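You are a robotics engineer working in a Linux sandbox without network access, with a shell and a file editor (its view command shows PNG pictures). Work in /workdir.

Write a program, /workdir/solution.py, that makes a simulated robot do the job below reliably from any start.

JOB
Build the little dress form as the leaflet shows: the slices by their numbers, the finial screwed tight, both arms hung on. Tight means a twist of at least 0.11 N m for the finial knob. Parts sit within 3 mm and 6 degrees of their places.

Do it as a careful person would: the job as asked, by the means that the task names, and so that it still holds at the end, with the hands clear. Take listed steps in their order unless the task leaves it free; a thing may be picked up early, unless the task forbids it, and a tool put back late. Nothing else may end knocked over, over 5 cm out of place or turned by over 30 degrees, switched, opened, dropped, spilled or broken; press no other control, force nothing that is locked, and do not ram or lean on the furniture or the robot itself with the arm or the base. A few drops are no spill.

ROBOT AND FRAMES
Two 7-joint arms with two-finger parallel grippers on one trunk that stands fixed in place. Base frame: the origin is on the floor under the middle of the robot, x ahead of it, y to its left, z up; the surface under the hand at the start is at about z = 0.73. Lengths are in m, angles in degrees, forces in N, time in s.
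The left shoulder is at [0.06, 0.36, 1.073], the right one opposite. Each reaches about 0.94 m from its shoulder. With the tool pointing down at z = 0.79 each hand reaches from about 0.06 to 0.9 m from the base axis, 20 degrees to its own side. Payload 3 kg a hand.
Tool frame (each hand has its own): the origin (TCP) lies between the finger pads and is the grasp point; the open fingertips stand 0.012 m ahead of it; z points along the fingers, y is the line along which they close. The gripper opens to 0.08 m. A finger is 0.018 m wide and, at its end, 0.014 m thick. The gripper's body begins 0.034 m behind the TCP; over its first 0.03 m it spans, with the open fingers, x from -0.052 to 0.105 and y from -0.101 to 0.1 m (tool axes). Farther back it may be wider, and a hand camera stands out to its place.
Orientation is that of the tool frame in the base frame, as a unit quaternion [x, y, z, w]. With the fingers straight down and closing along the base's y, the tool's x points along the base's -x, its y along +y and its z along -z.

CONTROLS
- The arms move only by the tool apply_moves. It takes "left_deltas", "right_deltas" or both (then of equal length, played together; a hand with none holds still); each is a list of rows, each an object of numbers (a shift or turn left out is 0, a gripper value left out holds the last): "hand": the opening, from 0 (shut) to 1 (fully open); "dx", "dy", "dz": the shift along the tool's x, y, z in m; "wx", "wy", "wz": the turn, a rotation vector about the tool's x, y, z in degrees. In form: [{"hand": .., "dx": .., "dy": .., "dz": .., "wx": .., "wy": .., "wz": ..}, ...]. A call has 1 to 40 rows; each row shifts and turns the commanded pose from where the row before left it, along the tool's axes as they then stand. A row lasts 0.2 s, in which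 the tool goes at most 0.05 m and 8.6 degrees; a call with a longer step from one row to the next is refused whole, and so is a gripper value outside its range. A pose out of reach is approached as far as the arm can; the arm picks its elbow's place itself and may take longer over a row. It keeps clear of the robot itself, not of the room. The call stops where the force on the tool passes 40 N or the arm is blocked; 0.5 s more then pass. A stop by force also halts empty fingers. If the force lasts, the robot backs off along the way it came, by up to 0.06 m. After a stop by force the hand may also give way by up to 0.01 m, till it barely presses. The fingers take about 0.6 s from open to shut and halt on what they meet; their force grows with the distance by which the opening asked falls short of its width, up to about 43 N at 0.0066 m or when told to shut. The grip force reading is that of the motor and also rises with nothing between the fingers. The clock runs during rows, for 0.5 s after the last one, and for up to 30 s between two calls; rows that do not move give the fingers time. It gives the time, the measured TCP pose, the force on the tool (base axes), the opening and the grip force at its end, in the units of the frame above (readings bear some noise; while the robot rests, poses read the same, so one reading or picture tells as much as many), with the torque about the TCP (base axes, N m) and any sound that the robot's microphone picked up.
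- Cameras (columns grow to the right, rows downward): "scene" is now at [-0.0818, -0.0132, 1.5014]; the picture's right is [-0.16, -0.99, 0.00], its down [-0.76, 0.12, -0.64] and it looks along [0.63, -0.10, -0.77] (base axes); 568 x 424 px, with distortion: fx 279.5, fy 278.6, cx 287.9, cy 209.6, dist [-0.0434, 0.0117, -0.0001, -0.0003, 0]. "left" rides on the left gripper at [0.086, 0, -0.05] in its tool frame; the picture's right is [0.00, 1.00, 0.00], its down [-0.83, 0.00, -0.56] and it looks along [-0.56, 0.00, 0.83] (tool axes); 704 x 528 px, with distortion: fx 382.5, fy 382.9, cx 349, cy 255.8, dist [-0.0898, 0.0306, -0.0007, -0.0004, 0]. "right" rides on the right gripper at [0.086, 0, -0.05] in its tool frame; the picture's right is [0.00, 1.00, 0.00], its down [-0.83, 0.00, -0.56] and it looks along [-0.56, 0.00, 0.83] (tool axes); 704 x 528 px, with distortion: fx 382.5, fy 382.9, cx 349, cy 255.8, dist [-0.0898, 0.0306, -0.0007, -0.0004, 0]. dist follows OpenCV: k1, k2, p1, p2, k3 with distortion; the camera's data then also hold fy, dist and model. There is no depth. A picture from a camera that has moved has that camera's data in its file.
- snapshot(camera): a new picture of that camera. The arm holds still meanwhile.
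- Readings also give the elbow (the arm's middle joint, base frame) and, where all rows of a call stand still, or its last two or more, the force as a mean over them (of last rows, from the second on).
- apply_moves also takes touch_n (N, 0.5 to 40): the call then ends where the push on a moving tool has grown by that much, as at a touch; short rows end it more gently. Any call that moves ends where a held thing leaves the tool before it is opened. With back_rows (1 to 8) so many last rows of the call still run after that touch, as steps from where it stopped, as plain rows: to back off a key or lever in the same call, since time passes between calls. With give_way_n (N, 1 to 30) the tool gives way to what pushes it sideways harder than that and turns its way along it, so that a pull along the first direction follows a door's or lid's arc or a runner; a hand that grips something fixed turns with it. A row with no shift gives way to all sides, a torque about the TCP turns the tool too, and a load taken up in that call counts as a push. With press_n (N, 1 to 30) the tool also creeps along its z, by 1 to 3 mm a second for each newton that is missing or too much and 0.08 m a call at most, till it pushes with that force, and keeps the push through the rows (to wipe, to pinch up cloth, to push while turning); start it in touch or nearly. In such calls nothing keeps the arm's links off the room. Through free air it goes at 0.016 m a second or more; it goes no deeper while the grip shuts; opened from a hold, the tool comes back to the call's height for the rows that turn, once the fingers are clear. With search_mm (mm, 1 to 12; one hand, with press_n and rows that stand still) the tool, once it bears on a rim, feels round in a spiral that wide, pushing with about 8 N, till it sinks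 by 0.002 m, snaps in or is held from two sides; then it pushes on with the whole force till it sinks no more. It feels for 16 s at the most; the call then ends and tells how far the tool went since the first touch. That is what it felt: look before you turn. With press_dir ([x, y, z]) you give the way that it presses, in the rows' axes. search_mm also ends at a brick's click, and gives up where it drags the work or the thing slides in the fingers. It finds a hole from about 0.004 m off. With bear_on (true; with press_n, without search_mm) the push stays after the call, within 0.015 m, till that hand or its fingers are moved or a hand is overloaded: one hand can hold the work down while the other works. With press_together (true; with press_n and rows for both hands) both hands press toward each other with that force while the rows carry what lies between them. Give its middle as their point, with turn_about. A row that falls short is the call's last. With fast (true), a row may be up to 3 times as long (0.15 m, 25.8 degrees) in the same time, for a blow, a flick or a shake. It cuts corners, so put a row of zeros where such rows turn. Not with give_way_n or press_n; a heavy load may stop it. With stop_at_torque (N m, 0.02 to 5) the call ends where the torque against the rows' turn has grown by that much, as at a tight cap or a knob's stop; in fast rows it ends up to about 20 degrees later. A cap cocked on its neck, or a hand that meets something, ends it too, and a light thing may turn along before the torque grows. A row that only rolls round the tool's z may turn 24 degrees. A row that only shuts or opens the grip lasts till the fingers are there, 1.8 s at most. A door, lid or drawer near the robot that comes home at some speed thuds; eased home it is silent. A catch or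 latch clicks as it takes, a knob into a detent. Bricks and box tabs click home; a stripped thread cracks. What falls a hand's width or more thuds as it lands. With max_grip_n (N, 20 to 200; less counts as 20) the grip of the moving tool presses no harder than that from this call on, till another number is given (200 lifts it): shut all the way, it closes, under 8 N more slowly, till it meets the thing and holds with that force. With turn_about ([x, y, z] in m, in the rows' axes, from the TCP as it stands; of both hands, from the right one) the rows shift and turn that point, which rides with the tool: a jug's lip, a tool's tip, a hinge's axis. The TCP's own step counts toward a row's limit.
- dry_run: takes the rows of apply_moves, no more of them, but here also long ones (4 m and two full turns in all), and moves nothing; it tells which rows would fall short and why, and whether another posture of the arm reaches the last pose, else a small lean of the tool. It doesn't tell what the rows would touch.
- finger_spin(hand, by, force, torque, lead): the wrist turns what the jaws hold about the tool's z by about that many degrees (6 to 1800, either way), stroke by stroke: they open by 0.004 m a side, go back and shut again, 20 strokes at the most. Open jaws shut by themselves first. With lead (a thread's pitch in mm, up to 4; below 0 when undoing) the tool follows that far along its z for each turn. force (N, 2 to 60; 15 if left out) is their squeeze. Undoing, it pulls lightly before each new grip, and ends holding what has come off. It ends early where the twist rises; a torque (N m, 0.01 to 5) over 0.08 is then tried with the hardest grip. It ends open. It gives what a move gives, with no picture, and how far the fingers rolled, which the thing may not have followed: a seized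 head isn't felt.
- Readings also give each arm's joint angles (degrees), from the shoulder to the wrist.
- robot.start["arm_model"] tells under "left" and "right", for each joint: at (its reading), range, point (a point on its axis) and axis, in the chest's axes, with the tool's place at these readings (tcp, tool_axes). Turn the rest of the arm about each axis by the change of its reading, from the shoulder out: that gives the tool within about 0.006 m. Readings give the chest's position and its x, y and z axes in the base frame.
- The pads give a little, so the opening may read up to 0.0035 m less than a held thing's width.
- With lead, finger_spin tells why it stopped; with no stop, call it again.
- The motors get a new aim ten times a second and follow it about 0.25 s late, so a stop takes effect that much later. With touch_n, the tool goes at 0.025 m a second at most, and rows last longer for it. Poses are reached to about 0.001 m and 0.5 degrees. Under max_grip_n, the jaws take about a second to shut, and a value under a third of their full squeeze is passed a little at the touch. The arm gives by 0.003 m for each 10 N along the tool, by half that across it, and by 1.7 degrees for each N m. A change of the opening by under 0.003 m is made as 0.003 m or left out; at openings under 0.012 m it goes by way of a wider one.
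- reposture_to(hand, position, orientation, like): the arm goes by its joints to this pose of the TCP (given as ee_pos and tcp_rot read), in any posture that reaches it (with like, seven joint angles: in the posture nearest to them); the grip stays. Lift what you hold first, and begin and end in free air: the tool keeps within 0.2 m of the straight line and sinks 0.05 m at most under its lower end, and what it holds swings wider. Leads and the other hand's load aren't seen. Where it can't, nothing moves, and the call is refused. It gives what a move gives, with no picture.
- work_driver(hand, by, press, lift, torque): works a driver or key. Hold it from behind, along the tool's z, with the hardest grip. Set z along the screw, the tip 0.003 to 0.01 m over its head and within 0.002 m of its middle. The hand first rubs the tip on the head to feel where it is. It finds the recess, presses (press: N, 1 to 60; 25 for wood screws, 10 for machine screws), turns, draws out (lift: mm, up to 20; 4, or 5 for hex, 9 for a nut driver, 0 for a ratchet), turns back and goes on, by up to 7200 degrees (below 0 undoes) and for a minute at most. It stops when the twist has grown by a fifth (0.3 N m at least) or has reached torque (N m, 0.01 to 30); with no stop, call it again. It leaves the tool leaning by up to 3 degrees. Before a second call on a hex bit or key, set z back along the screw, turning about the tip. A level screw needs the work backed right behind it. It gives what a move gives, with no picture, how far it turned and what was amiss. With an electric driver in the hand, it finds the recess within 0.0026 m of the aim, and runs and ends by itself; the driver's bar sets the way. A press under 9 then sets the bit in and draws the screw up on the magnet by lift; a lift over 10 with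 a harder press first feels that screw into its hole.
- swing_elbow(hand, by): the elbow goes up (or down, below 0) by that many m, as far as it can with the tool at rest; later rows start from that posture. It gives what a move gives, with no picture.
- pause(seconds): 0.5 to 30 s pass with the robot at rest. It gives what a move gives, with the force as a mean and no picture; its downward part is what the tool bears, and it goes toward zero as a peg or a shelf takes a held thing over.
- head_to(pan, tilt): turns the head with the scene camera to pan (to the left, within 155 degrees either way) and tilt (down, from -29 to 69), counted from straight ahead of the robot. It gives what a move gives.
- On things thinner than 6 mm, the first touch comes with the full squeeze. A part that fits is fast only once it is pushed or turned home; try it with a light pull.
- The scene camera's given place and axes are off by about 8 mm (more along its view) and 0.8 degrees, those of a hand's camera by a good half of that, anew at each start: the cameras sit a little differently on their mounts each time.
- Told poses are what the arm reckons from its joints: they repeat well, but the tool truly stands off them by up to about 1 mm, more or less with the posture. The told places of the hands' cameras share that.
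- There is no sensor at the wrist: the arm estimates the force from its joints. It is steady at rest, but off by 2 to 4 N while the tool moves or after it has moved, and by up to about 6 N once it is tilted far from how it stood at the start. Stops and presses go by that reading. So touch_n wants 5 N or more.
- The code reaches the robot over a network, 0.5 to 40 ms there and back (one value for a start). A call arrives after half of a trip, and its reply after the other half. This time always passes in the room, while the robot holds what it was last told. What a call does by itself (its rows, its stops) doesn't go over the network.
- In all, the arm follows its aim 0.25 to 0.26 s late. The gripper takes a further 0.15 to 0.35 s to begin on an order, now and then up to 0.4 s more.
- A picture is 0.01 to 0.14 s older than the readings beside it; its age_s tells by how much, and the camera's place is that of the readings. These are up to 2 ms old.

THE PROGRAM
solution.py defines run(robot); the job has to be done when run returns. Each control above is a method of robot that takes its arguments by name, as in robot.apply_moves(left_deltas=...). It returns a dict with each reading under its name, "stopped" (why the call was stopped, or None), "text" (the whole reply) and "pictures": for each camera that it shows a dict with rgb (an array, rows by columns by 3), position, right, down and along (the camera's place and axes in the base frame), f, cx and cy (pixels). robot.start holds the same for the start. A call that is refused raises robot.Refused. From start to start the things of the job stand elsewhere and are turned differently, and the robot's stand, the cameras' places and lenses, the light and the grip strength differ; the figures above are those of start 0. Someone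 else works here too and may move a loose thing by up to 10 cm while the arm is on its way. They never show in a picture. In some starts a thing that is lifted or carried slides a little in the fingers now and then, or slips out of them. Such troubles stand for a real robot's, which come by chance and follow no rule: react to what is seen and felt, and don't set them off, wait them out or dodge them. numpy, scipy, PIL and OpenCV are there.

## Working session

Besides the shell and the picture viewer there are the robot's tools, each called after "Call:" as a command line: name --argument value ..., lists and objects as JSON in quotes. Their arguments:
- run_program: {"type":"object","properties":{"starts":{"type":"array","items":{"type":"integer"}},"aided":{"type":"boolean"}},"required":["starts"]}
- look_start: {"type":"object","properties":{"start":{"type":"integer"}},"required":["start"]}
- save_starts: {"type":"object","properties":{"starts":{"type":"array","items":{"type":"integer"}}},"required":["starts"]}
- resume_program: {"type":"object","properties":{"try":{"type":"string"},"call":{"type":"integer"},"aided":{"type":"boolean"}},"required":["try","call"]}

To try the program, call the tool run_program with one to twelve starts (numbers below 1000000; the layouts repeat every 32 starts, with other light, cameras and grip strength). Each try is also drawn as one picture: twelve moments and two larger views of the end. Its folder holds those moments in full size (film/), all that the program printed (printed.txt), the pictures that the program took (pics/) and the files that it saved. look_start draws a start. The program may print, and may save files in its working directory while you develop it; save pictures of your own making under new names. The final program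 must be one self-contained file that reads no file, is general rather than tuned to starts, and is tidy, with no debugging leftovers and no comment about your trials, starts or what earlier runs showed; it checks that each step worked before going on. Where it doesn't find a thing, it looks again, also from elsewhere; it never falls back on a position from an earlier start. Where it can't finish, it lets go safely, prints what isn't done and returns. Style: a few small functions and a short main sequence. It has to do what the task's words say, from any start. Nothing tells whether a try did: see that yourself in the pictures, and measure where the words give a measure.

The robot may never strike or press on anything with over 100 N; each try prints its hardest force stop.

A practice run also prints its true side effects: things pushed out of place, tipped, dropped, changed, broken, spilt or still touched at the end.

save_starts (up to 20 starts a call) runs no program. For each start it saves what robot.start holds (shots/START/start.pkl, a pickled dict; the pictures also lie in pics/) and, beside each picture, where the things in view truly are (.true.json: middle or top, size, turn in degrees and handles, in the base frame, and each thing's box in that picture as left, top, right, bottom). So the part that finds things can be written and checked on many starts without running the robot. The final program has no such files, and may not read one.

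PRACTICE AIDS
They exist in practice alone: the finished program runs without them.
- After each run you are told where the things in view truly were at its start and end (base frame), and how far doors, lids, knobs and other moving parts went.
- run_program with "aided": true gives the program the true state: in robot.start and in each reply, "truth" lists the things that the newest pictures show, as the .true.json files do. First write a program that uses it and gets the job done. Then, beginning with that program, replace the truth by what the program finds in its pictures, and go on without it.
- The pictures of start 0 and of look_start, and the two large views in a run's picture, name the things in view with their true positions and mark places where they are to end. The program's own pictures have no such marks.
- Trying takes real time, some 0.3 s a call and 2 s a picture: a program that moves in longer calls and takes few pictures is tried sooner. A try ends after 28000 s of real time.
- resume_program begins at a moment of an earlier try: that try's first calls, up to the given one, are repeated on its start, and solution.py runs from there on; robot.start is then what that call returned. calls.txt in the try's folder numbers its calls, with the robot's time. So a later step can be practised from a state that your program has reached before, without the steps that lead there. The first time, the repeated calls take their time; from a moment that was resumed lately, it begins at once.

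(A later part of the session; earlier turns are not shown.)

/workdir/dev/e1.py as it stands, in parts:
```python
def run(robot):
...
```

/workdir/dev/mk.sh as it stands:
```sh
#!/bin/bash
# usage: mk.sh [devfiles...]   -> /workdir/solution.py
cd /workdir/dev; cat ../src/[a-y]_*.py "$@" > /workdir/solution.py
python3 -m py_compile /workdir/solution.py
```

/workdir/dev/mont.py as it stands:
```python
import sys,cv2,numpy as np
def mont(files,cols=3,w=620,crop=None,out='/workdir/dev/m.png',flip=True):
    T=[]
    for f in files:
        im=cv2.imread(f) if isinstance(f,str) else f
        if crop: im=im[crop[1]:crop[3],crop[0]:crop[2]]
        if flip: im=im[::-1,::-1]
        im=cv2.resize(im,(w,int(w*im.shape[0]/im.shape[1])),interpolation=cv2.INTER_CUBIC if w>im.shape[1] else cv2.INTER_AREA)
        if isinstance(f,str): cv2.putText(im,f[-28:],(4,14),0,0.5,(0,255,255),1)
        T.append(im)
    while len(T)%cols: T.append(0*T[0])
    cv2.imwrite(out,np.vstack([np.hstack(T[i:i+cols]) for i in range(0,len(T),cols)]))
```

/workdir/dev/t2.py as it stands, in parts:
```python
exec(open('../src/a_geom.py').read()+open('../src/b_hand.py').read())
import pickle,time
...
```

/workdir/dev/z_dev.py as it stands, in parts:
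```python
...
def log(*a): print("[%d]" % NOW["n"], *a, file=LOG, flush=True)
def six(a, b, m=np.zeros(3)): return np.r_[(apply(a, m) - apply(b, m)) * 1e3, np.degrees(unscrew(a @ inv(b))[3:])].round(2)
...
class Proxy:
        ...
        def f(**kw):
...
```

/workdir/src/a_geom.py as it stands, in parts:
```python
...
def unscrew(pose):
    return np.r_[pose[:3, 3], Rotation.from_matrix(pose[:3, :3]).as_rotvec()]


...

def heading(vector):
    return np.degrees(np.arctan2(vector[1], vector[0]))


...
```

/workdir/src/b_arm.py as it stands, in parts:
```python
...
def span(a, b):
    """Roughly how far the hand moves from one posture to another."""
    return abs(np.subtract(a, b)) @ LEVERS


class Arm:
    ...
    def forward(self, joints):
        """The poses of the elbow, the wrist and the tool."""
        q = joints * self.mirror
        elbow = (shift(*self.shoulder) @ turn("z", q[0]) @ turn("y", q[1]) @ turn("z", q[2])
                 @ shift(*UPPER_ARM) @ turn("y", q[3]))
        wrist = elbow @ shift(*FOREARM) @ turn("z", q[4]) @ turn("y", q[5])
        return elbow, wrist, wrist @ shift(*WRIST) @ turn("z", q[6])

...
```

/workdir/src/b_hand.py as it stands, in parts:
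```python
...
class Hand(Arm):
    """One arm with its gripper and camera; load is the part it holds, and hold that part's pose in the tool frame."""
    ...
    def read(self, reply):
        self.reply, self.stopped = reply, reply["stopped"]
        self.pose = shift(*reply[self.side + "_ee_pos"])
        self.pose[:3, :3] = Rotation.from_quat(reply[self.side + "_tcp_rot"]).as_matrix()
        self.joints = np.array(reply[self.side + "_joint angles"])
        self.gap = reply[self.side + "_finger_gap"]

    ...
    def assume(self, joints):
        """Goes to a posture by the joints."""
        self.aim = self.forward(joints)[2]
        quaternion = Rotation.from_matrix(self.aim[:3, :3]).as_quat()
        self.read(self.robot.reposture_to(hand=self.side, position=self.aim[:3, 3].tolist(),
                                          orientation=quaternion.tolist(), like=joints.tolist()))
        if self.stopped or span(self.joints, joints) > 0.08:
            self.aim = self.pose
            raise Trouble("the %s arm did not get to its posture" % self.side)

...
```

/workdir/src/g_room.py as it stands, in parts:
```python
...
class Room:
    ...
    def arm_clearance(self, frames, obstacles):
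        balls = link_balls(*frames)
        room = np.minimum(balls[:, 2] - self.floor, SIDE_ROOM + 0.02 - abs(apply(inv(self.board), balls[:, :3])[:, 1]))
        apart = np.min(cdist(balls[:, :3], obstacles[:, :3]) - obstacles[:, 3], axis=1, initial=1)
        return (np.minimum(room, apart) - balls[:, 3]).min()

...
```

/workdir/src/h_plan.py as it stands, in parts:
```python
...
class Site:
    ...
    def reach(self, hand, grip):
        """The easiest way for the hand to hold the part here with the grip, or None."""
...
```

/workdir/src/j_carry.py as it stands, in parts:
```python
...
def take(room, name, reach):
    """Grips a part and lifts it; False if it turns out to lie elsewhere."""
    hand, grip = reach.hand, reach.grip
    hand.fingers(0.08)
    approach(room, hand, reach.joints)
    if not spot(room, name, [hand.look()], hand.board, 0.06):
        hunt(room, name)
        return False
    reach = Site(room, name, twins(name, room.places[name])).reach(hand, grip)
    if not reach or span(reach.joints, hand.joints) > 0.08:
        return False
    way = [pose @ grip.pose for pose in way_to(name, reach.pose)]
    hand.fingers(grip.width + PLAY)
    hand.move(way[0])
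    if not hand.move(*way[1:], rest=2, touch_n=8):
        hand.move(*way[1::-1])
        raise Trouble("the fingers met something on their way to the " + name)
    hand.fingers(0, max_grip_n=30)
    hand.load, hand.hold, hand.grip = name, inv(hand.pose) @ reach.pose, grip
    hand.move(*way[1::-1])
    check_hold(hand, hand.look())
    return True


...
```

```bash
cd /workdir; cat dev/z_dev.py dev/e1.py dev/core.py; cat runs/012_start0/log.txt; cat runs/012_start0/calls.txt | cut -c1-400
```

```text
# ================================================================ dev wrapper
import pickle, os, time, sys, json, traceback
np.set_printoptions(suppress=True, precision=2, linewidth=220)
LOG = open("log.txt", "w"); NOW = dict(n=0, truth={}, room=None, t=0)
def log(*a): print("[%d]" % NOW["n"], *a, file=LOG, flush=True)
def six(a, b, m=np.zeros(3)): return np.r_[(apply(a, m) - apply(b, m)) * 1e3, np.degrees(unscrew(a @ inv(b))[3:])].round(2)
KEY = {'neck': 'form neck', 'disc': 'neck disc', 'stand': 'dress form stand', 'first arm': 'form arm', 'second arm': 'form arm', 'leaflet': 'dress form leaflet'}
def tdiff(name, pose):
    c = [t for t in NOW["truth"].get("last", []) if t["name"].startswith(KEY.get(name, name))]
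    if not c or pose is None: return ""
    m = apply(pose, SHAPES[name].middle); t = min(c, key=lambda t: norm(m - t["centre"]))
    return "T %s yaw %.1f tilt %.1f/%s" % (((m - t["centre"]) * 1e3).round(1), wrap(heading(pose[:3, 0]) - t["yaw"]), angle(pose[:3, 2], UP), t["tilt"])
class Proxy:
    def __init__(s, r): s.r, s.start, s.Refused = r, r.start, r.Refused
    def __getattr__(s, k):
        def f(**kw):
            NOW["n"] += 1
            try: r = getattr(s.r, k)(**kw)
            except s.r.Refused as e: log("REFUSED", k, str(e)[:300]); raise
            if k == "snapshot": NOW["truth"]["last"] = r.get("truth") or []; NOW["pic"] = r["pictures"][kw["camera"]]
            NOW["t"] = r.get("time", NOW["t"])
            x = [l[:260] for l in r["text"].split("\n") if l and not l.startswith(("right_", "left_", "chest", "head", "time", "stops so", "left joints", "right joints"))]
            if x and k != "snapshot": log("  ", k, " | ".join(x))
            return r
        return f
def wrapf(name, after=None, before=None, cls=None):
    f = getattr(cls, name) if cls else globals()[name]
    def g(*a, **k):
        if before: before(*a, **k)
        r = f(*a, **k)
        if after: after(r, *a, **k)
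        return r
    setattr(cls, name, g) if cls else globals().__setitem__(name, g)
def F(h): return "F%s M%s gap %.1f/%.0f" % (np.array(h.reply[h.side + "_ft_force"]), np.array(h.reply[h.side + "_wrist_torque"]), h.gap * 1e3, h.reply[h.side + "_grip_force"])
wrapf("move", lambda r, h, *g, **k: log("  move", h.side[0], {a: b for a, b in k.items() if a not in ("step", "rest")}, "err", six(h.pose, g[-1] if g else h.aim), F(h)), cls=Hand)
wrapf("fingers", lambda r, h, gap, **k: log("  fingers %.0f" % (gap * 1e3), k, F(h)) if gap < .079 else None, cls=Hand)
wrapf("travel", lambda r, room, h, q: log("  travel", h.side[0], q.round(), "dq %.1f" % abs(h.joints - q).max(), "t %.0f" % NOW["t"]))
def state(room): return dict(places=dict(room.places), board=room.board, floor=room.floor, extra={k: v for k, v in room.__dict__.items() if k not in ("places", "board", "floor", "hands", "robot")},
    hands=[{k: v for k, v in h.__dict__.items() if k not in ("robot", "reply")} for h in room.hands])
def save_view(v, h):
    os.makedirs("v", exist_ok=True); p = dict(NOW["pic"]); p["rgb"] = cv2.imencode(".png", p["rgb"])[1]
    pickle.dump(dict(pic=p, pose=v.pose, cast=v.cast, side=h.side, tool=h.pose, gap=h.gap, state=plain(state(NOW["room"])), truth=NOW["truth"]["last"]), open("v/%d.pkl" % NOW["n"], "wb"))
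def plain(s):
    for h in s["hands"]: h["grip"] = h["grip"] and tuple(h["grip"])
    return s
wrapf("look", lambda v, h: save_view(v, h), cls=Hand)
DEPTH = [0]
def _s(*a, **k): DEPTH[0] += 1
def _e(r, kind, *a, **k): DEPTH[0] -= 1; log("  search", kind, "%.2f" % r[0], tdiff(kind, r[1]))
wrapf("search", _e, _s)
wrapf("judge", lambda r, kind, pose, *a, **k: DEPTH[0] or log("  judge", kind, "%.2f" % r[0], six(r[1], pose, SHAPES[kind].middle), tdiff(kind, r[1])))
def gd(r): return "%s w%.0f tilt %.0f cost %.2f" % (r.hand.side, r.grip.width * 1e3, np.degrees(np.arcsin((r.pose @ r.grip.pose)[2, 0])), r.cost + r.grip.cost)
wrapf("take", None, lambda room, name, r: log("TAKE", name, gd(r)))
wrapf("put_down", None, lambda room, r: log("PUT", r.pose[:3, 3], gd(r)))
wrapf("hunt", None, lambda room, name: log("HUNT", name))
wrapf("check_hold", lambda r, h, *v: log("  hold", (unscrew(h.hold @ h.grip.pose) * [1e3, 1e3, 1e3, 57.3, 57.3, 57.3]).round(2)))
def mark(tag):
    log("MARK", tag); pickle.dump(plain(state(NOW["room"])), open("state_%d.pkl" % NOW["n"], "wb"))
def restore(room, path):
    s = pickle.load(open(path, "rb")); room.places, room.board, room.floor = s["places"], s["board"], s["floor"]; room.__dict__.update(s["extra"])
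    for h, d in zip(room.hands, s["hands"]): h.__dict__.update(d); h.grip = h.grip and Grip(*h.grip)
    NOW["n"] = int(path.split("_")[-1][:-4])
def start(robot, path=None):
    robot = Proxy(robot); room = NOW["room"] = Room([Hand(robot, "left"), Hand(robot, "right")])
    if path: restore(room, path)
    return robot, room

def run(robot):
    robot, room = start(robot)
    survey(room, robot); mark("surveyed")
    below = "stand"
    for k, name in enumerate(SLICES):
        seat = lambda: room.places[below] @ inv(SEATS.get(below, UPRIGHT)) @ SEATS[name]
        hand = fetch(room, name, [seat()])
        r = Site(room, name, [seat()]).reach(hand, hand.grip)
        approach(room, hand, r.joints); mark("over " + name)
        for dx in (-0.04, 0):
            hand.move(shift(z=HOVER) @ seat() @ inv(hand.hold) @ shift(dx))
            view = hand.look(); check_hold(hand, view)
            rating, room.places[below] = judge(below, room.places[below], [view], (2, 2, 0.3, 0.3, 0.3, 2), 10, [(SHAPES[name], hand.pose @ hand.hold)])
        tool = seat() @ inv(hand.hold)
        hand.move(shift(z=0.012) @ tool, rest=2)
        hand.move(shift(z=-0.003) @ tool, step=0.002, touch_n=7)
        log("height", (hand.pose - tool)[2, 3] * 1e3)
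        if (hand.pose - tool)[2, 3] > 0.002:
            hand.move(rest=4, press_n=10, search_mm=3); log("height", (hand.pose - tool)[2, 3] * 1e3)
        release(room, hand, [shift(z=HOVER) @ tool])
        room.places[name] = seat()
        rating, room.places[name] = judge(name, seat(), [hand.look()], (2, 2, 2, 2, 2, 2), 10)
        mark("done " + name); below = name
    for hand in room.hands: park(room, hand)
import glob,os,pickle,time,sys
_files=[f for f in sorted(glob.glob('/workdir/src/[a-y]_*.py'))]
exec(compile(''.join(open(f).read() for f in _files),'all','exec'))
from mont import mont
np.set_printoptions(suppress=True,precision=2,linewidth=200)
def overlay(v,items,size=None,zoom=None,screens=(),out=600):
    """items: list of (shape,pose[,color])"""
    pts=[v.project(apply(it[1],v.outline(it[0],it[1],screens)[0])) for it in items]
    allp=np.concatenate(pts) if sum(map(len,pts)) else np.array([[0,0],[700,520.]])
    c=(allp.min(0)+allp.max(0))/2; s=size or np.ptp(allp,axis=0).max()*1.15+16; k=out/s
    A=np.array([[k,0,out/2-k*c[0]],[0,k,out/2-k*c[1]]])
    im=cv2.warpAffine(np.ascontiguousarray(v.rgb[...,::-1]).clip(0,255).astype(np.uint8),A,(out,out),flags=cv2.INTER_CUBIC)
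    for it,p in zip(items,pts):
        for q in p: cv2.circle(im,tuple(int(round(x*8)) for x in A@np.r_[q,1]),8,it[2] if len(it)>2 else (255,255,0),-1,cv2.LINE_AA,3)
    return im
def tpose(t,name=None):
    sh=SHAPES[name]
    return shift(*t['centre'])@turn('z',t['yaw'])@shift(*-sh.middle)
def diff(a,b,shape=None):
    m=np.zeros(3) if shape is None else shape.middle
    return np.r_[(apply(a,m)-apply(b,m))*1e3,np.degrees(unscrew(a@inv(b))[3:])]
def tcp(l,h):
    T=shift(*l[h+'_ee_pos']); T[:3,:3]=Rotation.from_quat(l[h+'_tcp_rot']).as_matrix(); return T
def hand_view(h,pic,l,corr=np.eye(4)):
    T=placed(told_pose(pic)@inv(MOUNT),np.array(l[h+'_ee_pos'])); g=l[h+'_finger_gap']/2
    return View(pic,T@MOUNT@corr,None,[(FINGER,T@turn('z',a)@shift(y=g)) for a in (0,180)])
KEY={'neck':'form neck','disc':'neck disc','stand':'dress form stand','arm':'form arm','board':'green work','leaflet':'dress form leaflet'}
def tr(truth,n): return [t for t in truth if t['name'].startswith(KEY.get(n,n))]
STARTS=[1,4,5,8,9,11,15,16,20,25,26,28]
def survey(s):
    out,truth=pickle.load(open(f'/workdir/runs/007_start{s}/survey.pkl','rb')); C=pickle.load(open('/workdir/dev/cal.pkl','rb'))[s]
    V=[hand_view(*o,C[o[0]+'c']) for o in out[1:]]; sv=View(out[0][1],told_pose(out[0][1])); B=C['leftB']
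    sv.pose=B@inv(fit(SHAPES['board'],find_board([sv]),[sv],(20,20,10,1,1,2))[0])@sv.pose
    for W in (V[:5],V[5:],[sv]):
        c=colour_cast(W,B)
        for v in W: v.cast=c
    return sv,V,B,truth
[2]   travel l [ -4. -42.   0. 130.   0.  92.  -4.] dq 0.2 t 3
[3]   travel r [ -4. -42.   0. 130.   0.  92.  -4.] dq 0.3 t 5
[7]   travel l [  8.  -5.   8. 133.   4.  60.  14.] dq 1.2 t 10
[10]   travel l [ 37.  14.   2. 109.   4.  65.  27.] dq 0.9 t 13
1 1.6 s reposture_to
2 3.2 s reposture_to
3 4.7 s reposture_to
4 5.8 s head_to
5 5.8 s snapshot
6 7.7 s apply_moves
7 9.5 s reposture_to
8 10.5 s pause
9 10.5 s snapshot
10 12.8 s reposture_to
11 13.8 s pause
12 13.8 s snapshot
13 17.4 s reposture_to
```

```bash
cd /workdir/dev; cat >> z_dev.py <<'EOF'
_assume = Hand.assume
def _a(h, q):
    q0 = h.joints
    try: _assume(h, q)
    except Trouble:
        log("ASSUME FAIL from", q0, "want", q.round(1), "got", h.joints, "stopped", h.stopped, six(h.pose, h.forward(q)[2]), h.reply["text"][:600]); raise
Hand.assume = _a
EOF
./mk.sh z_dev.py e1.py; cat ../runs/012_start0/printed.txt | tail -20; ls ../runs/012_start0
```

```text
    ~~~~~~^^^^^^^^^^^^^
  File "solution.py", line 1047, in survey
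    own = look_over_board(room, hand)
  File "solution.py", line 1021, in look_over_board
    for view in look_from(room, hand, apply(room.board, (x, y * hand.sign, 0)), distance, yaw * hand.sign + aside, pitch)]
                ~~~~~~~~~^^^^^^^^^^^^^^^^^^^^^^^^^^^^^^^^^^^^^^^^^^^^^^^^^^^^^^^^^^^^^^^^^^^^^^^^^^^^^^^^^^^^^^^^^^^^^^^^
  File "solution.py", line 1013, in look_from
    approach(room, hand, joints)
    ~~~~~~~~^^^^^^^^^^^^^^^^^^^^
  File "solution.py", line 995, in approach
    travel(room, hand, joints)
    ~~~~~~^^^^^^^^^^^^^^^^^^^^
  File "solution.py", line 1189, in g
    r = f(*a, **k)
  File "solution.py", line 985, in travel
    hand.assume(via)
    ~~~~~~~~~~~^^^^^
  File "solution.py", line 216, in assume
    raise Trouble("the %s arm did not get to its posture" % self.side)
<run_path>.Trouble: the left arm did not get to its posture
calls.txt
film
film.png
log.txt
pics
printed.txt
solution.py
v
```

Call:
run_program --starts '[0]' --aided true

```text
start 0: the program crashed; ended at 18 s after 13 calls; force stops 0; side effects: none; picture: runs/013_start0/film.png
truly, at the start (base frame, m): dress form stand middle [0.596, -0.096, 0.78], turned 40.0 degrees; hem slice middle [0.623, -0.276, 0.753], turned -39.0 degrees; hip slice middle [0.463, 0.282, 0.753], turned 21.0 degrees; belly slice middle [0.55, -0.446, 0.753], turned 95.0 degrees; waist slice middle [0.712, 0.051, 0.753], turned 111.0 degrees; midriff slice middle [0.505, -0.322, 0.753], turned -78.0 degrees; rib slice middle [0.697, 0.18, 0.753], turned 104.0 degrees; bust slice middle [0.554, 0.1, 0.753], turned 158.0 degrees; shoulder slice middle [0.434, -0.504, 0.754], turned 157.0 degrees; form neck middle [0.442, -0.236, 0.759], turned 100.0 degrees; neck disc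 middle [0.46, -0.11, 0.749], turned -90.0 degrees; form arm middle [0.675, -0.515, 0.797], turned -90.0 degrees; form arm middle [0.675, -0.415, 0.797], turned 90.0 degrees; finial knob middle [0.382, -0.011, 0.741], turned -176.0 degrees; dress form leaflet middle [0.895, -0.084, 0.863], turned -88.0 degrees; green work board middle [0.575, -0.11, 0.782], turned -90.0 degrees
truly, at the end (base frame, m): dress form stand middle [0.596, -0.096, 0.78], turned 40.0 degrees; hem slice middle [0.623, -0.276, 0.753], turned -39.0 degrees; hip slice middle [0.463, 0.282, 0.753], turned 21.0 degrees; belly slice middle [0.55, -0.446, 0.753], turned 95.0 degrees; waist slice middle [0.712, 0.051, 0.753], turned 111.0 degrees; midriff slice middle [0.505, -0.322, 0.753], turned -78.0 degrees; rib slice middle [0.697, 0.18, 0.753], turned 104.0 degrees; bust slice middle [0.554, 0.1, 0.753], turned 158.0 degrees; shoulder slice middle [0.434, -0.504, 0.754], turned 157.0 degrees; form neck middle [0.442, -0.236, 0.759], turned 100.0 degrees; neck disc middle [0.46, -0.11, 0.749], turned -90.0 degrees; form arm middle [0.675, -0.515, 0.797], turned -90.0 degrees; form arm middle [0.675, -0.415, 0.797], turned 90.0 degrees; finial knob middle [0.382, -0.011, 0.741], turned -176.0 degrees; green work board middle [0.575, -0.11, 0.782], turned -90.0 degrees; dress form leaflet middle [0.895, -0.084, 0.863], turned -88.0 degrees
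Traceback (most recent call last):
  File "solution.py", line 1236, in run
    survey(room, robot); mark("surveyed")
    ~~~~~~^^^^^^^^^^^^^
  File "solution.py", line 1047, in survey
    own = look_over_board(room, hand)
  File "solution.py", line 1021, in look_over_board
    for view in look_from(room, hand, apply(room.board, (x, y * hand.sign, 0)), distance, yaw * hand.sign + aside, pitch)]
                ~~~~~~~~~^^^^^^^^^^^^^^^^^^^^^^^^^^^^^^^^^^^^^^^^^^^^^^^^^^^^^^^^^^^^^^^^^^^^^^^^^^^^^^^^^^^^^^^^^^^^^^^^
  File "solution.py", line 1013, in look_from
    approach(room, hand, joints)
    ~~~~~~~~^^^^^^^^^^^^^^^^^^^^
  File "solution.py", line 995, in approach
    travel(room, hand, joints)
    ~~~~~~^^^^^^^^^^^^^^^^^^^^
  File "solution.py", line 1189, in g
    r = f(*a, **k)
  File "solution.py", line 985, in travel
    hand.assume(via)
    ~~~~~~~~~~~^^^^^
  File "solution.py", line 1229, in _a
    try: _assume(h, q)
         ~~~~~~~^^^^^^
  File "solution.py", line 216, in assume
    raise Trouble("the %s arm did not get to its posture" % self.side)
<run_path>.Trouble: the left arm did not get to its posture
```

```bash
cd /workdir; cat runs/013_start0/log.txt
```

```text
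[2]   travel l [ -4. -42.   0. 130.   0.  92.  -4.] dq 0.4 t 3
[3]   travel r [ -4. -42.   0. 130.   0.  92.  -4.] dq 0.4 t 5
[7]   travel l [  8.  -5.   8. 133.   4.  60.  14.] dq 0.9 t 10
[10]   travel l [ 37.  14.   2. 109.   4.  65.  27.] dq 2.1 t 13
[13] ASSUME FAIL from [ 34.9  14.    4.4 109.1   3.7  64.9  27.4] want [ 32.9   6.5  -4.6 137.4  12.6  31.9 -62.2] got [ 26.4   6.6   1.7 137.2  11.4  32.1 -61.3] stopped None [ 0.22  0.24 -0.14  0.04  0.28 -0.01] time: 17.6
left_ee_pos: [0.5105, 0.1111, 0.9164]
left_tcp_rot: [0.641, 0.764, -0.045, 0.05]
left_ft_force: [2.0, -1.8, -0.1]
left_wrist_torque: [0.07, 0.16, 0.19]
left_finger_gap: 0.0799
left_grip_force: 0.0
left_joint angles: [26.4, 6.6, 1.7, 137.2, 11.4, 32.1, -61.3]
left_elbow: [0.165, 0.305, 1.3771]
right_ee_pos: [0.3802, -0.3797, 1.25]
right_tcp_rot: [0.0, 1.0, 0.0, 0.0]
right_ft_force: [2.1, -0.8, -2.1]
right_wrist_torque: [0.01, 0.29, -0.02]
right_finger_gap: 0.0799
right_grip_force: 0.1
right_joint angles: [-3.2, -41.8, -0.2, 130.1, -0.1, 91.6, -3.4]
right_elbow: [-0.089, -0.3521, 1.36
```

```bash
cd /workdir; python3 - <<'EOF'
import re
p='src/b_hand.py'; s=open(p).read()
s=s.replace('''        self.aim = self.forward(joints)[2]
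        quaternion''','''        elbow, _, self.aim = self.forward(joints)
        quaternion''')
s=s.replace("if self.stopped or span(self.joints, joints) > 0.08:","if self.stopped or apart(self.pose, self.aim) > 0.01 or apart(self.forward(self.joints)[0], elbow) > 0.05:")
open(p,'w').write(s)
p='src/a_geom.py'; s=open(p).read()
s=s.replace('''def heading(vector):''','''def apart(a, b):
    """How far the points within a decimetre of two poses lie from one another, at the most."""
    step = unscrew(inv(a) @ b)
    return norm(step[:3]) + 0.1 * norm(step[3:])


def heading(vector):''')
open(p,'w').write(s)
p='src/j_carry.py'; s=open(p).read()
s=s.replace("if not reach or span(reach.joints, hand.joints) > 0.08:","if not reach or apart(hand.forward(reach.joints)[2], hand.pose) > 0.04:")
open(p,'w').write(s)
p='src/g_room.py'; s=open(p).read()
s=s.replace("        apart = np.min(cdist","        free = np.min(cdist").replace("np.minimum(room, apart)","np.minimum(room, free)")
open(p,'w').write(s)
EOF
cd dev; python3 - <<'EOF'
s=open('z_dev.py').read()
s+='''
def guarded(f):
    def g(robot):
        try: f(robot)
        except Exception:
            log(traceback.format_exc()); print("EXC", repr(sys.exc_info()[1])[:200], "call", NOW["n"])
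    return g
'''
open('z_dev.py','w').write(s)
s=open('e1.py').read()
s=s.replace("def run(robot):","@guarded\ndef run(robot):")
open('e1.py','w').write(s)
EOF
./mk.sh z_dev.py e1.py
```

```text
(no output)
```

Call:
run_program --starts '[0]' --aided true

```text
start 0: the program ran to its end; ended at 388 s after 257 calls; force stops 0; side effects: df shoulder is still touched; picture: runs/014_start0/film.png
truly, at the start (base frame, m): dress form stand middle [0.596, -0.096, 0.78], turned 40.0 degrees; hem slice middle [0.623, -0.276, 0.753], turned -39.0 degrees; hip slice middle [0.463, 0.282, 0.753], turned 21.0 degrees; belly slice middle [0.55, -0.446, 0.753], turned 95.0 degrees; waist slice middle [0.712, 0.051, 0.753], turned 111.0 degrees; midriff slice middle [0.505, -0.322, 0.753], turned -78.0 degrees; rib slice middle [0.697, 0.18, 0.753], turned 104.0 degrees; bust slice middle [0.554, 0.1, 0.753], turned 158.0 degrees; shoulder slice middle [0.434, -0.504, 0.754], turned 157.0 degrees; form neck middle [0.442, -0.236, 0.759], turned 100.0 degrees; neck disc middle [0.46, -0.11, 0.749], turned -90.0 degrees; form arm middle [0.675, -0.515, 0.797], turned -90.0 degrees; form arm middle [0.675, -0.415, 0.797], turned 90.0 degrees; finial knob middle [0.382, -0.011, 0.741], turned -176.0 degrees; dress form leaflet middle [0.895, -0.084, 0.863], turned -88.0 degrees; green work board middle [0.575, -0.11, 0.782], turned -90.0 degrees
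truly, at the end (base frame, m): dress form stand middle [0.596, -0.096, 0.78], turned 40.0 degrees; hem slice middle [0.596, -0.095, 0.828], turned 40.0 degrees; hip slice middle [0.596, -0.095, 0.848], turned 39.0 degrees; belly slice middle [0.597, -0.095, 0.868], turned 38.0 degrees; waist slice middle [0.598, -0.096, 0.888], turned 38.0 degrees; midriff slice middle [0.599, -0.098, 0.907], turned 38.0 degrees; rib slice middle [0.6, -0.095, 0.933], turned 29.0 degrees; bust slice middle [0.603, -0.093, 0.953], turned 28.0 degrees; shoulder slice middle [0.434, -0.505, 0.799], turned 156.0 degrees; form neck middle [0.442, -0.236, 0.759], turned 100.0 degrees; neck disc middle [0.46, -0.11, 0.749], turned -90.0 degrees; form arm middle [0.675, -0.514, 0.797], turned -90.0 degrees; form arm middle [0.675, -0.415, 0.797], turned 90.0 degrees; finial knob middle [0.382, -0.011, 0.741], turned -176.0 degrees; green work board middle [0.575, -0.11, 0.782], turned -90.0 degrees
EXC Trouble('the shoulder is not in the fingers') call 257
```

```bash
cd /workdir; cut -c1-210 runs/014_start0/log.txt | sed -n 1,175p
```

```text
[2]   travel l [ -4. -42.   0. 130.   0.  92.  -4.] dq 0.2 t 3
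[3]   travel r [ -4. -42.   0. 130.   0.  92.  -4.] dq 0.3 t 5
[7]   travel l [  8.  -5.   8. 133.   4.  60.  14.] dq 1.7 t 10
[10]   travel l [ 37.  14.   2. 109.   4.  65.  27.] dq 1.2 t 12
[13]   travel l [ 33.   7.  -5. 137.  13.  32. -62.] dq 6.4 t 16
[16]   travel l [ 21.  24.   5. 107.  12.  79.  21.] dq 0.5 t 20
[21]   travel l [104.  19. -71. 135.  21.  43.  97.] dq 1.6 t 26
[26]   travel l [ -4. -42.   0. 130.   0.  92.  -4.] dq 0.3 t 32
[27]   travel r [-24.  -6.  14. 135.   0.  60. -10.] dq 1.7 t 34
[31]   travel r [ 45.  -3. -26. 131.   0.  61.   9.] dq 3.1 t 38
[34]   travel r [ 32.  -2. -29. 147.  12.  33. -88.] dq 3.0 t 42
[37]   travel r [  8.  16.  -3. 119.   4.  77.   3.] dq 2.3 t 46
[40]   travel r [-12.  -5.  18. 149.  -4.  35.  89.] dq 7.3 t 50
[42]   search stand 0.62 T [-0.4  0.7  1.2] yaw 1.1 tilt 0.6/0
[42]   search hem 0.78 T [ 0.1  0.5 -0.4] yaw 0.1 tilt 0.3/0
[42]   search hip 0.68 T [-0.8 -0.5  0.4] yaw 0.3 tilt 0.8/0
[42]   search belly 0.69 T [0.3 0.3 0. ] yaw -0.3 tilt 0.5/0
[42]   search waist 0.61 T [-0.7  0.3 -0.7] yaw -0.4 tilt 0.2/0
[42]   search midriff 0.69 T [ 0.2 -0.4 -0.4] yaw -0.1 tilt 0.3/0
[42]   search rib 0.67 T [-1.6  0.7 -0.1] yaw -0.3 tilt 0.2/0
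[42]   search bust 0.76 T [-0.3  0.5 -0.4] yaw -0.5 tilt 0.5/0
[42]   search shoulder 0.57 T [ 0.6 -0.1  0.1] yaw -0.5 tilt 0.7/0
[42]   search neck 0.77 T [ 0.2  0.2 -0.3] yaw -99.6 tilt 0.1/0
[42]   judge disc 0.58 [ 0.02  0.28 -0.13 -0.17 -0.14  0.12] T [-0.4  0.4  0.5] yaw 90.2 tilt 0.2/0
[42]   search finial 0.60 T [ 0.1  0.1 -0.4] yaw -80.3 tilt 82.5/78
[42]   judge first arm 0.78 [-0.21 -0.88  0.53 -1.99  0.14  0.01] T [-0.3  0.5 -0.3] yaw 0.1 tilt 2.0/2
[42]   judge second arm 0.78 [ 0.81  1.37  0.27  1.87 -0.7   0.2 ] T [ 0.8  0.6 -0.6] yaw 0.3 tilt 2.0/2
[42] MARK surveyed
[42] TAKE hem right w38 tilt 0 cost 0.01
[44]   travel r [  9.  27.  -0. 123.  -0.  30. -43.] dq 0.6 t 68
[46]   judge hem 0.80 [ 0.01  0.17 -0.13 -0.06 -0.07 -0.02] T [ 0.1  0.6 -0.6] yaw 0.1 tilt 0.3/0
[47]   fingers 52 {} F[ 3.  -1.2  0.1] M[ 0.12  0.24 -0.04] gap 52.1/0
[48]   move r {} err [ 0.07 -0.    0.37  0.07  0.03 -0.18] F[ 3.  -1.4  0. ] M[ 0.14  0.25 -0.04] gap 52.1/0
[49]   move r {'touch_n': 8} err [-0.23 -0.2   0.47  0.07  0.03 -0.02] F[ 1.6 -1.3  1.5] M[ 0.1   0.12 -0.06] gap 52.1/0
[50]   fingers 0 {'max_grip_n': 30} F[ 1.3 -1.   1.2] M[ 0.05  0.09 -0.03] gap 33.6/28
[51]   move r {} err [ 0.17 -0.2   0.07  0.02  0.13 -0.18] F[ 3.9  0.6 -0.5] M[-0.07  0.26 -0.16] gap 33.1/27
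[53]   judge hem 0.35 [ 0.27  1.03 -0.63  0.49 -0.23 -0.45] T [ 0.9  0.7 -1.7] yaw -0.2 tilt 0.3/0
[53]   hold [-1.16  0.27  1.11 -0.01 -0.59  0.27]
[55]   travel r [  28.   22.   -1.  117.   -0.   41. -105.] dq 1.8 t 82
[55] MARK over hem
[56]   move r {} err [-0.31 -0.03  0.3  -0.14  0.25  0.1 ] F[ 4.2 -1.7 -0.4] M[ 0.3   0.42 -0.07] gap 33.1/27
[58]   judge hem 0.27 [ 0.44  0.06  0.2  -0.78  0.42  0.63] T [ 0.1  1.1 -0.8] yaw 0.8 tilt 1.4/1
[58]   hold [-1.02 -0.39  0.91 -0.83 -0.28 -0.36]
[58]   judge stand 0.80 [ 0.75 -0.82 -0.61  0.23  0.04 -1.01] T [ 0.4 -0.1  0.6] yaw 0.1 tilt 0.3/0
[59]   move r {} err [-0.35  0.23  0.44  0.08 -0.3  -0.04] F[ 0.6  0.5 -0.3] M[-0.16  0.    0.04] gap 33.1/28
[61]   judge hem 0.30 [-1.33 -0.38 -0.45 -1.45  2.91  2.52] T [-1.3  0.1 -1.2] yaw 2.7 tilt 2.9/1
[61]   hold [-1.39 -0.23  1.45 -3.97 -1.07 -2.91]
[61]   judge stand 0.71 [-0.34  0.13  0.14 -0.   -0.02 -0.06] T [0.  0.  0.7] yaw 0.0 tilt 0.3/0
[62]   move r {} err [-0.21  0.05 -0.04  0.22 -0.01  0.1 ] F[ 1.9 -0.8 -0.8] M[0.14 0.18 0.05] gap 33.1/27
[63]    apply_moves stopped in row 5 (right hand): the force on the tool changed by as much as was asked; the commanded pose now lies on the row's line, as far along as the tool got
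[63]   move r {'touch_n': 7} err [-0.21  0.35 10.36  0.22 -0.01  0.1 ] F[ 1.9 -1.3  1.5] M[0.14 0.16 0.02] gap 33.1/28
[63] height 7.356190571560228
[64]    apply_moves the right tool went since the first touch: [-0.0004, 0.0005, -0.0092] | stopped in row 4 (right hand): it sank and bears again, or is held from two sides; the commanded pose is now the measu
[64]   move r {'press_n': 10, 'search_mm': 3} err [ 0.  0.  0.  0. -0.  0.] F[3.  0.7 1.7] M[-0.01  0.24  0.08] gap 36.5/28
[64] height -2.1438094284397247
[65]   fingers 52 {} F[2.8 0.4 1.5] M[-0.04  0.26  0.08] gap 51.6/0
[66]   move r {} err [-0.01  0.05  0.56  0.02 -0.16  0.09] F[ 2.4 -2.4  1.2] M[ 0.18  0.27 -0.17] gap 51.6/0
[69]   judge hem 0.74 [-0.03 -0.2  -0.66 -0.14 -0.06 -1.28] T [-0.2  0.2 -0.5] yaw -0.2 tilt 0.5/0
[69] MARK done hem
[69] TAKE hip right w38 tilt 0 cost 0.03
[71]   travel r [ 58.  57.   0.  68.  -0.  56. -53.] dq 0.9 t 107
[73]   judge hip 0.70 [ 0.88  0.21 -1.15  0.08 -0.62 -0.32] T [ 0.1 -0.2 -0.8] yaw -0.1 tilt 0.6/0
[74]   fingers 52 {} F[ 4.3 -1.7  0.6] M[ 0.26  0.41 -0.13] gap 51.6/0
[75]   move r {} err [-0.3   0.12  0.18 -0.09 -0.18 -0.17] F[2.4 0.7 2.7] M[-0.02  0.25 -0.12] gap 51.6/0
[76]   move r {'touch_n': 8} err [ 0.2  -0.28  0.68 -0.09 -0.18 -0.17] F[ 1.5 -0.8  1.1] M[-0.01  0.22 -0.11] gap 51.6/0
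[77]   fingers 0 {'max_grip_n': 30} F[1.4 0.1 1.9] M[-0.03  0.28 -0.07] gap 32.9/28
[78]   move r {} err [ 0.   -0.18  0.08 -0.09 -0.18 -0.17] F[ 2.  -1.5 -0.4] M[ 0.14  0.17 -0.04] gap 32.9/27
[80]   judge hip 0.20 [-0.72  0.38 -0.23  0.54 -0.16 -0.04] T [-1.   0.2 -1.3] yaw -0.1 tilt 0.3/0
[80]   hold [-0.83  0.84  0.5   0.21 -0.6  -0.13]
[81]   travel r [  28.   20.   -1.  117.    0.   43. -102.] dq 0.3 t 120
[81] MARK over hip
[82]   move r {} err [-0.19 -0.01 -0.18  0.09  0.17 -0.07] F[1.7 0.3 0.2] M[-0.06  0.21 -0.16] gap 32.9/27
[84]   judge hip 0.22 [ 0.3   0.48 -0.19  0.38 -0.19 -0.67] T [-0.2  0.2 -1.5] yaw -1.0 tilt 0.3/0
[84]   hold [-0.95  0.44  0.69  0.59 -0.78  0.55]
[84]   judge hem 0.65 [-0.04 -0.27 -0.01  0.13  0.1  -0.02] T [-0.2 -0.1 -0.5] yaw -0.3 tilt 0.3/0
[85]   move r {} err [ 0.33 -0.28  0.49 -0.13 -0.03 -0.21] F[ 2.5 -1.7 -1.3] M[0.15 0.24 0.01] gap 32.9/28
[87]   judge hip 0.26 [ 0.11  0.18 -0.07 -0.89  1.36  1.32] T [-1.1  1.1 -1.3] yaw 0.9 tilt 1.8/1
[87]   hold [-1.   -0.33  0.79 -1.01 -0.93 -0.8 ]
[87]   judge hem 0.68 [-0.21  0.16  0.01  0.04  0.03  0.03] T [-0.4  0.1 -0.5] yaw -0.2 tilt 0.3/0
[88]   move r {} err [-0.17 -0.06  0.37 -0.17 -0.03  0.18] F[ 2.  -0.3 -1.1] M[-0.05  0.08 -0.01] gap 32.9/27
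[89]    apply_moves stopped in row 6 (right hand): the force on the tool changed by as much as was asked; the commanded pose now lies on the row's line, as far along as the tool got
[89]   move r {'touch_n': 7} err [-0.07  0.14  9.47 -0.17 -0.03  0.18] F[ 2.7 -0.1  1.1] M[0.03 0.35 0.03] gap 32.9/27
[89] height 6.473270175747725
[90]    apply_moves the right tool went since the first touch: [-0.0035, -0.0022, 0.0009] | stopped in row 4 (right hand): it sank and bears again, or is held from two sides; the commanded pose is now the measu
[90]   move r {'press_n': 10, 'search_mm': 3} err [ 0.  0.  0. -0. -0.  0.] F[ 2.6  0.2 -0.8] M[0.05 0.2  0.07] gap 32.9/27
[90] height 6.97327017574767
[91]   fingers 52 {} F[ 2.  -0.1 -1.8] M[0.04 0.22 0.07] gap 51.8/0
[92]   move r {} err [ 0.13 -0.56 -0.33  0.09 -0.03  0.08] F[ 2.8 -1.   1.1] M[ 0.17  0.36 -0.01] gap 51.8/0
[95]   judge hip 0.68 [ 0.7  -0.14 -0.22 -0.43 -0.24 -0.17] T [ 0.2  0.  -0.7] yaw 0.6 tilt 0.8/0
[95] MARK done hip
[95] TAKE belly right w38 tilt 0 cost 0.02
[98]   travel r [-11.  19.   1. 137.   0.  24. -15.] dq 0.8 t 145
[100]   judge belly 0.76 [ 0.03 -0.16 -0.28 -0.45  0.04 -0.04] T [ 0.3  0.2 -0.2] yaw -0.3 tilt 0.4/0
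[101]   fingers 52 {} F[ 3.1  0.2 -0.1] M[-0.04  0.27  0.01] gap 51.8/0
[102]   move r {} err [ 0.44 -0.48  0.35  0.18 -0.04  0.16] F[2.6 0.5 0.6] M[-0.02  0.22 -0.01] gap 51.8/0
[103]   move r {'touch_n': 8} err [ 0.14 -0.48 -0.05  0.18 -0.04  0.16] F[2.5 0.8 1.7] M[-0.21  0.31 -0.15] gap 51.8/0
[104]   fingers 0 {'max_grip_n': 30} F[2.6 0.9 1.6] M[-0.23  0.31 -0.15] gap 32.4/26
[105]   move r {} err [-0.06 -0.18 -0.65  0.18 -0.04  0.16] F[ 1.3  0.3 -1.1] M[-0.1   0.08 -0.15] gap 32.4/26
[107]   judge belly 0.35 [ 1.02 -0.84 -0.76  0.4  -0.15  0.57] T [ 1.1 -0.5 -0.6] yaw 0.2 tilt 0.3/0
[107]   hold [-0.78 -0.56  0.69 -0.21 -0.13 -0.41]
[109]   travel r [ 29.  18.  -2. 116.   0.  46.  78.] dq 2.0 t 159
[109] MARK over belly
[110]   move r {} err [ 0.2   0.09 -0.13  0.13 -0.22  0.12] F[ 1.6 -1.1 -1.3] M[ 0.11  0.17 -0.01] gap 32.4/25
[112]   judge belly 0.29 [ 0.14 -0.09 -0.18  0.66 -0.85  1.07] T [ 0.6 -1.  -1.6] yaw 1.8 tilt 1.5/1
[112]   hold [-0.92 -0.84  0.86 -1.3  -0.14 -1.46]
[112]   judge hip 0.66 [ 0.36  0.31 -0.03  0.21  0.12 -0.15] T [ 0.6  0.4 -0.7] yaw 0.5 tilt 0.5/0
[113]   move r {} err [-0.49  0.09  0.09  0.21 -0.13  0.19] F[ 2.5 -1.9  0.7] M[ 0.1   0.2  -0.08] gap 32.4/25
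[115]   judge belly 0.31 [-0.24  0.2   0.24  0.21  0.03  0.09] T [ 0.4 -0.8 -0.6] yaw 1.8 tilt 0.4/1
[115]   hold [-0.68 -0.95  0.62 -1.4   0.04 -1.56]
[115]   judge hip 0.61 [ 0.06 -0.23  0.11  0.15  0.08 -0.12] T [ 0.7  0.1 -0.6] yaw 0.3 tilt 0.4/0
[116]   move r {} err [-0.03  0.27  0.03 -0.04 -0.02  0.09] F[4.1 0.3 0.5] M[-0.02  0.39  0.03] gap 32.4/25
[117]    apply_moves stopped in row 6 (right hand): the force on the tool changed by as much as was asked; the commanded pose now lies on the row's line, as far along as the tool got
[117]   move r {'touch_n': 7} err [ 0.67  0.07 10.03 -0.04 -0.02  0.09] F[ 2.  -0.2  1.6] M[ 0.06  0.22 -0.21] gap 32.4/25
[117] height 7.028582435235742
[118]    apply_moves the right tool went since the first touch: [-0.0002, -0.0008, -0.0079] | stopped in row 4 (right hand): it sank and bears again, or is held from two sides; the commanded pose is now the mea
[118]   move r {'press_n': 10, 'search_mm': 3} err [ 0.  0.  0. -0. -0. -0.] F[1.5 0.1 4.3] M[ 0.12  0.13 -0.18] gap 36.5/29
[118] height -1.6714175647642993
[119]   fingers 52 {} F[3.7 0.6 2.4] M[-0.06  0.28 -0.15] gap 51.6/0
[120]   move r {} err [-0.03 -0.33 -1.47  0.06 -0.08 -0.01] F[ 1.4  0.1 -0.2] M[-0.07  0.19 -0.17] gap 51.6/0
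[123]   judge belly 0.64 [ 0.56  1.07  0.19  0.84  0.3  -0.8 ] T [ 0.5 -0.1 -0.4] yaw 0.5 tilt 0.5/0
[123] MARK done belly
[123] TAKE waist left w38 tilt -0 cost 0.01
[126]   travel r [ -4. -42.   0. 130.   0.  92.  -4.] dq 0.3 t 181
[128]   travel l [25. 48. -0. 84. -0. 47. 46.] dq 0.4 t 185
[130]   judge waist 0.71 [-0.19 -0.31  0.34 -0.24  0.57  0.37] T [-0.9  0.  -0.4] yaw -0.0 tilt 0.4/0
[131]   fingers 52 {} F[-0.2 -1.6  0.2] M[0.01 0.11 0.02] gap 52.1/0
[132]   move l {} err [ 0.37 -0.03  0.15  0.08 -0.04 -0.1 ] F[ 0.5 -1.1 -0.1] M[0.01 0.14 0.03] gap 52.1/0
[133]   move l {'touch_n': 8} err [ 0.27  0.27  0.15  0.08 -0.04 -0.1 ] F[ 1.3 -0.7  0.9] M[-0.14  0.26  0.29] gap 52.1/0
[134]   fingers 0 {'max_grip_n': 30} F[ 0.3 -0.5  1.3] M[-0.15  0.16  0.23] gap 33.1/28
[135]   move l {} err [-0.03  0.17 -0.05  0.08 -0.04 -0.1 ] F[ 1.4 -2.  -1.4] M[-0.04  0.36  0.09] gap 32.9/28
[137]   judge waist 0.34 [ 0.76  0.26 -0.45  1.21  0.36  1.44] T [-0.5  0.2 -1.1] yaw 1.5 tilt 1.2/0
[137]   hold [-0.41 -0.63  0.58 -1.19 -0.03 -1.54]
[139]   travel l [ 41.  34.  -1.  87.  -0.  59. -12.] dq 0.3 t 198
[139] MARK over waist
[140]   move l {} err [-0.96  1.07 -0.08 -0.3   0.05  0.26] F[-1.1 -1.  -0.1] M[-0.09 -0.01  0.03] gap 32.9/28
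[142]   judge waist 0.34 [ 1.36  0.59 -0.2  -0.09 -0.43 -0.31] T [ 0.6  0.4 -1. ] yaw 1.5 tilt 0.4/1
[142]   hold [-0.63  0.73  0.75 -1.47 -0.36 -1.23]
[142]   judge belly 0.64 [-0.67  0.31  0.05  0.07  0.05 -0.1 ] T [-0.2  0.2 -0.4] yaw 0.4 tilt 0.6/0
[143]   move l {} err [ 0.11  0.28 -0.2   0.15  0.03  0.03] F[ 1.2 -0.7 -1.1] M[-0.03  0.1   0.19] gap 32.9/28
[145]   judge waist 0.32 [ 0.17  0.5   0.22  1.28 -1.3   1.79] T [ 1.3  1.2 -1.4] yaw 3.2 tilt 2.3/1
[145]   hold [-0.4   0.53  0.53 -3.26 -0.12 -3.05]
[145]   judge belly 0.64 [0.08 0.01 0.01 0.02 0.03 0.14] T [-0.1  0.2 -0.4] yaw 0.6 tilt 0.7/0
[146]   move l {} err [-0.19  0.32  0.31  0.13 -0.    0.16] F[1.2 0.4 0.8] M[-0.21  0.12  0.26] gap 32.9/28
[147]    apply_moves stopped in row 7 (left hand): the force on the tool changed by as much as was asked; the commanded pose now lies on the row's line, as far along as the tool got
[147]   move l {'touch_n': 7} err [ 0.61  0.42  9.01  0.27 -0.46  0.36] F[ 0.7 -0.6  2.3] M[-0.1   0.22  0.13] gap 32.9/28
[147] height 6.014009612399396
[148]    apply_moves the left tool went since the first touch: [0.0009, -0.0001, -0.0071] | stopped in row 4 (left hand): it sank and bears again, or is held from two sides; the commanded pose is now the measur
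[148]   move l {'press_n': 10, 'search_mm': 3} err [ 0.  0.  0.  0. -0. -0.] F[-0.4  1.1  6.5] M[-0.1   0.27  0.13] gap 36.5/26
[148] height -1.9859903876006113
[149]   fingers 52 {} F[ 1.  -0.6  2.2] M[-0.12  0.27  0.15] gap 51.6/0
[150]   move l {} err [-0.29  0.02 -2.19 -0.08  0.1   0.01] F[ 1.4 -1.  -0.7] M[-0.12  0.2   0.06] gap 51.6/0
[153]   judge waist 0.62 [-0.06  0.1   0.07 -0.49 -0.22 -1.82] T [-1.   0.6 -0.3] yaw 0.8 tilt 0.1/0
[153] MARK done waist
[153] TAKE midriff right w38 tilt -0 cost 0.04
[156]   travel l [ -4. -42.   0. 130.   0.  92.  -4.] dq 0.3 t 230
[158]   travel r [  6.  14.  -1. 147.   0.  19.  -7.] dq 0.3 t 233
[160]   judge midriff 0.66 [ 0.24  0.3  -0.29  0.36 -0.49  0.01] T [ 0.5 -0.1 -0.7] yaw -0.1 tilt 0.6/0
[161]   fingers 52 {} F[ 3.2 -1.8  0.7] M[ 0.18  0.31 -0.16] gap 52.1/0
[162]   move r {} err [-0.18 -0.11  0.42 -0.17  0.01  0.  ] F[ 4.  -1.2 -0.4] M[ 0.09  0.46 -0.05] gap 52.1/0
[163]   move r {'touch_n': 8} err [-0.38  0.09  0.02 -0.17  0.01  0.  ] F[ 3.7 -1.   0.2] M[ 0.18  0.26 -0.13] gap 52.1/0
[164]   fingers 0 {'max_grip_n': 30} F[ 3.4 -0.8  0. ] M[ 0.13  0.22 -0.1 ] gap 32.6/27
[165]   move r {} err [-0.48  0.09 -0.58 -0.18  0.12  0.  ] F[ 3.2 -1.7 -0.7] M[ 0.19  0.33 -0.19] gap 32.6/26
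[167]   judge midriff 0.30 [ 1.2  -0.15 -0.83  0.23 -0.23  0.54] T [ 1.7 -0.2 -1.3] yaw 0.5 tilt 1.0/0
[167]   hold [-1.42 -0.49  0.96 -0.33 -0.43 -0.53]
[169]   travel r [ 26.  15.   0. 114.  -0.  51. -99.] dq 2.9 t 248
[169] MARK over midriff
[170]   move r {} err [ 0.25 -0.38 -0.02 -0.15  0.    0.15] F[ 2.2 -0.6  1. ] M[ 0.01  0.37 -0.1 ] gap 32.6/27
[172]   judge midriff 0.27 [ 1.12 -0.49  0.92 -0.15 -1.79 -3.06] T [ 0.6  1.4 -0.7] yaw -3.1 tilt 1.9/1
[172]   hold [-0.71 -0.84  0.09  1.01  0.75  2.53]
[172]   judge waist 0.54 [ 0.44 -0.36 -0.18  0.07  0.06 -0.36] T [-0.5  0.2 -0.5] yaw 0.4 tilt 0.2/0
[173]   move r {} err [ 0.12 -0.27 -0.5  -0.22  0.01 -0.14] F[ 2.4 -0.3  0.1] M[-0.06  0.32 -0.11] gap 32.6/27
[175]   judge midriff 0.21 [-0.86  0.25 -0.54 -0.18  0.75  1.83] T [-0.1  0.6 -1.4] yaw -0.9 tilt 0.8/1
[175]   hold [-1.35 -0.46  0.64  0.3   0.46  0.71]
[175]   judge waist 0.57 [-0.07 -0.26  0.01 -0.01 -0.    0.05] T [-0.6 -0.  -0.5] yaw 0.5 tilt 0.2/0
[176]   move r {} err [ 0.24 -0.03 -0.05  0.12 -0.01  0.25] F[ 0.8 -1.4  2.2] M[0.27 0.18 0.01] gap 32.6/27
```

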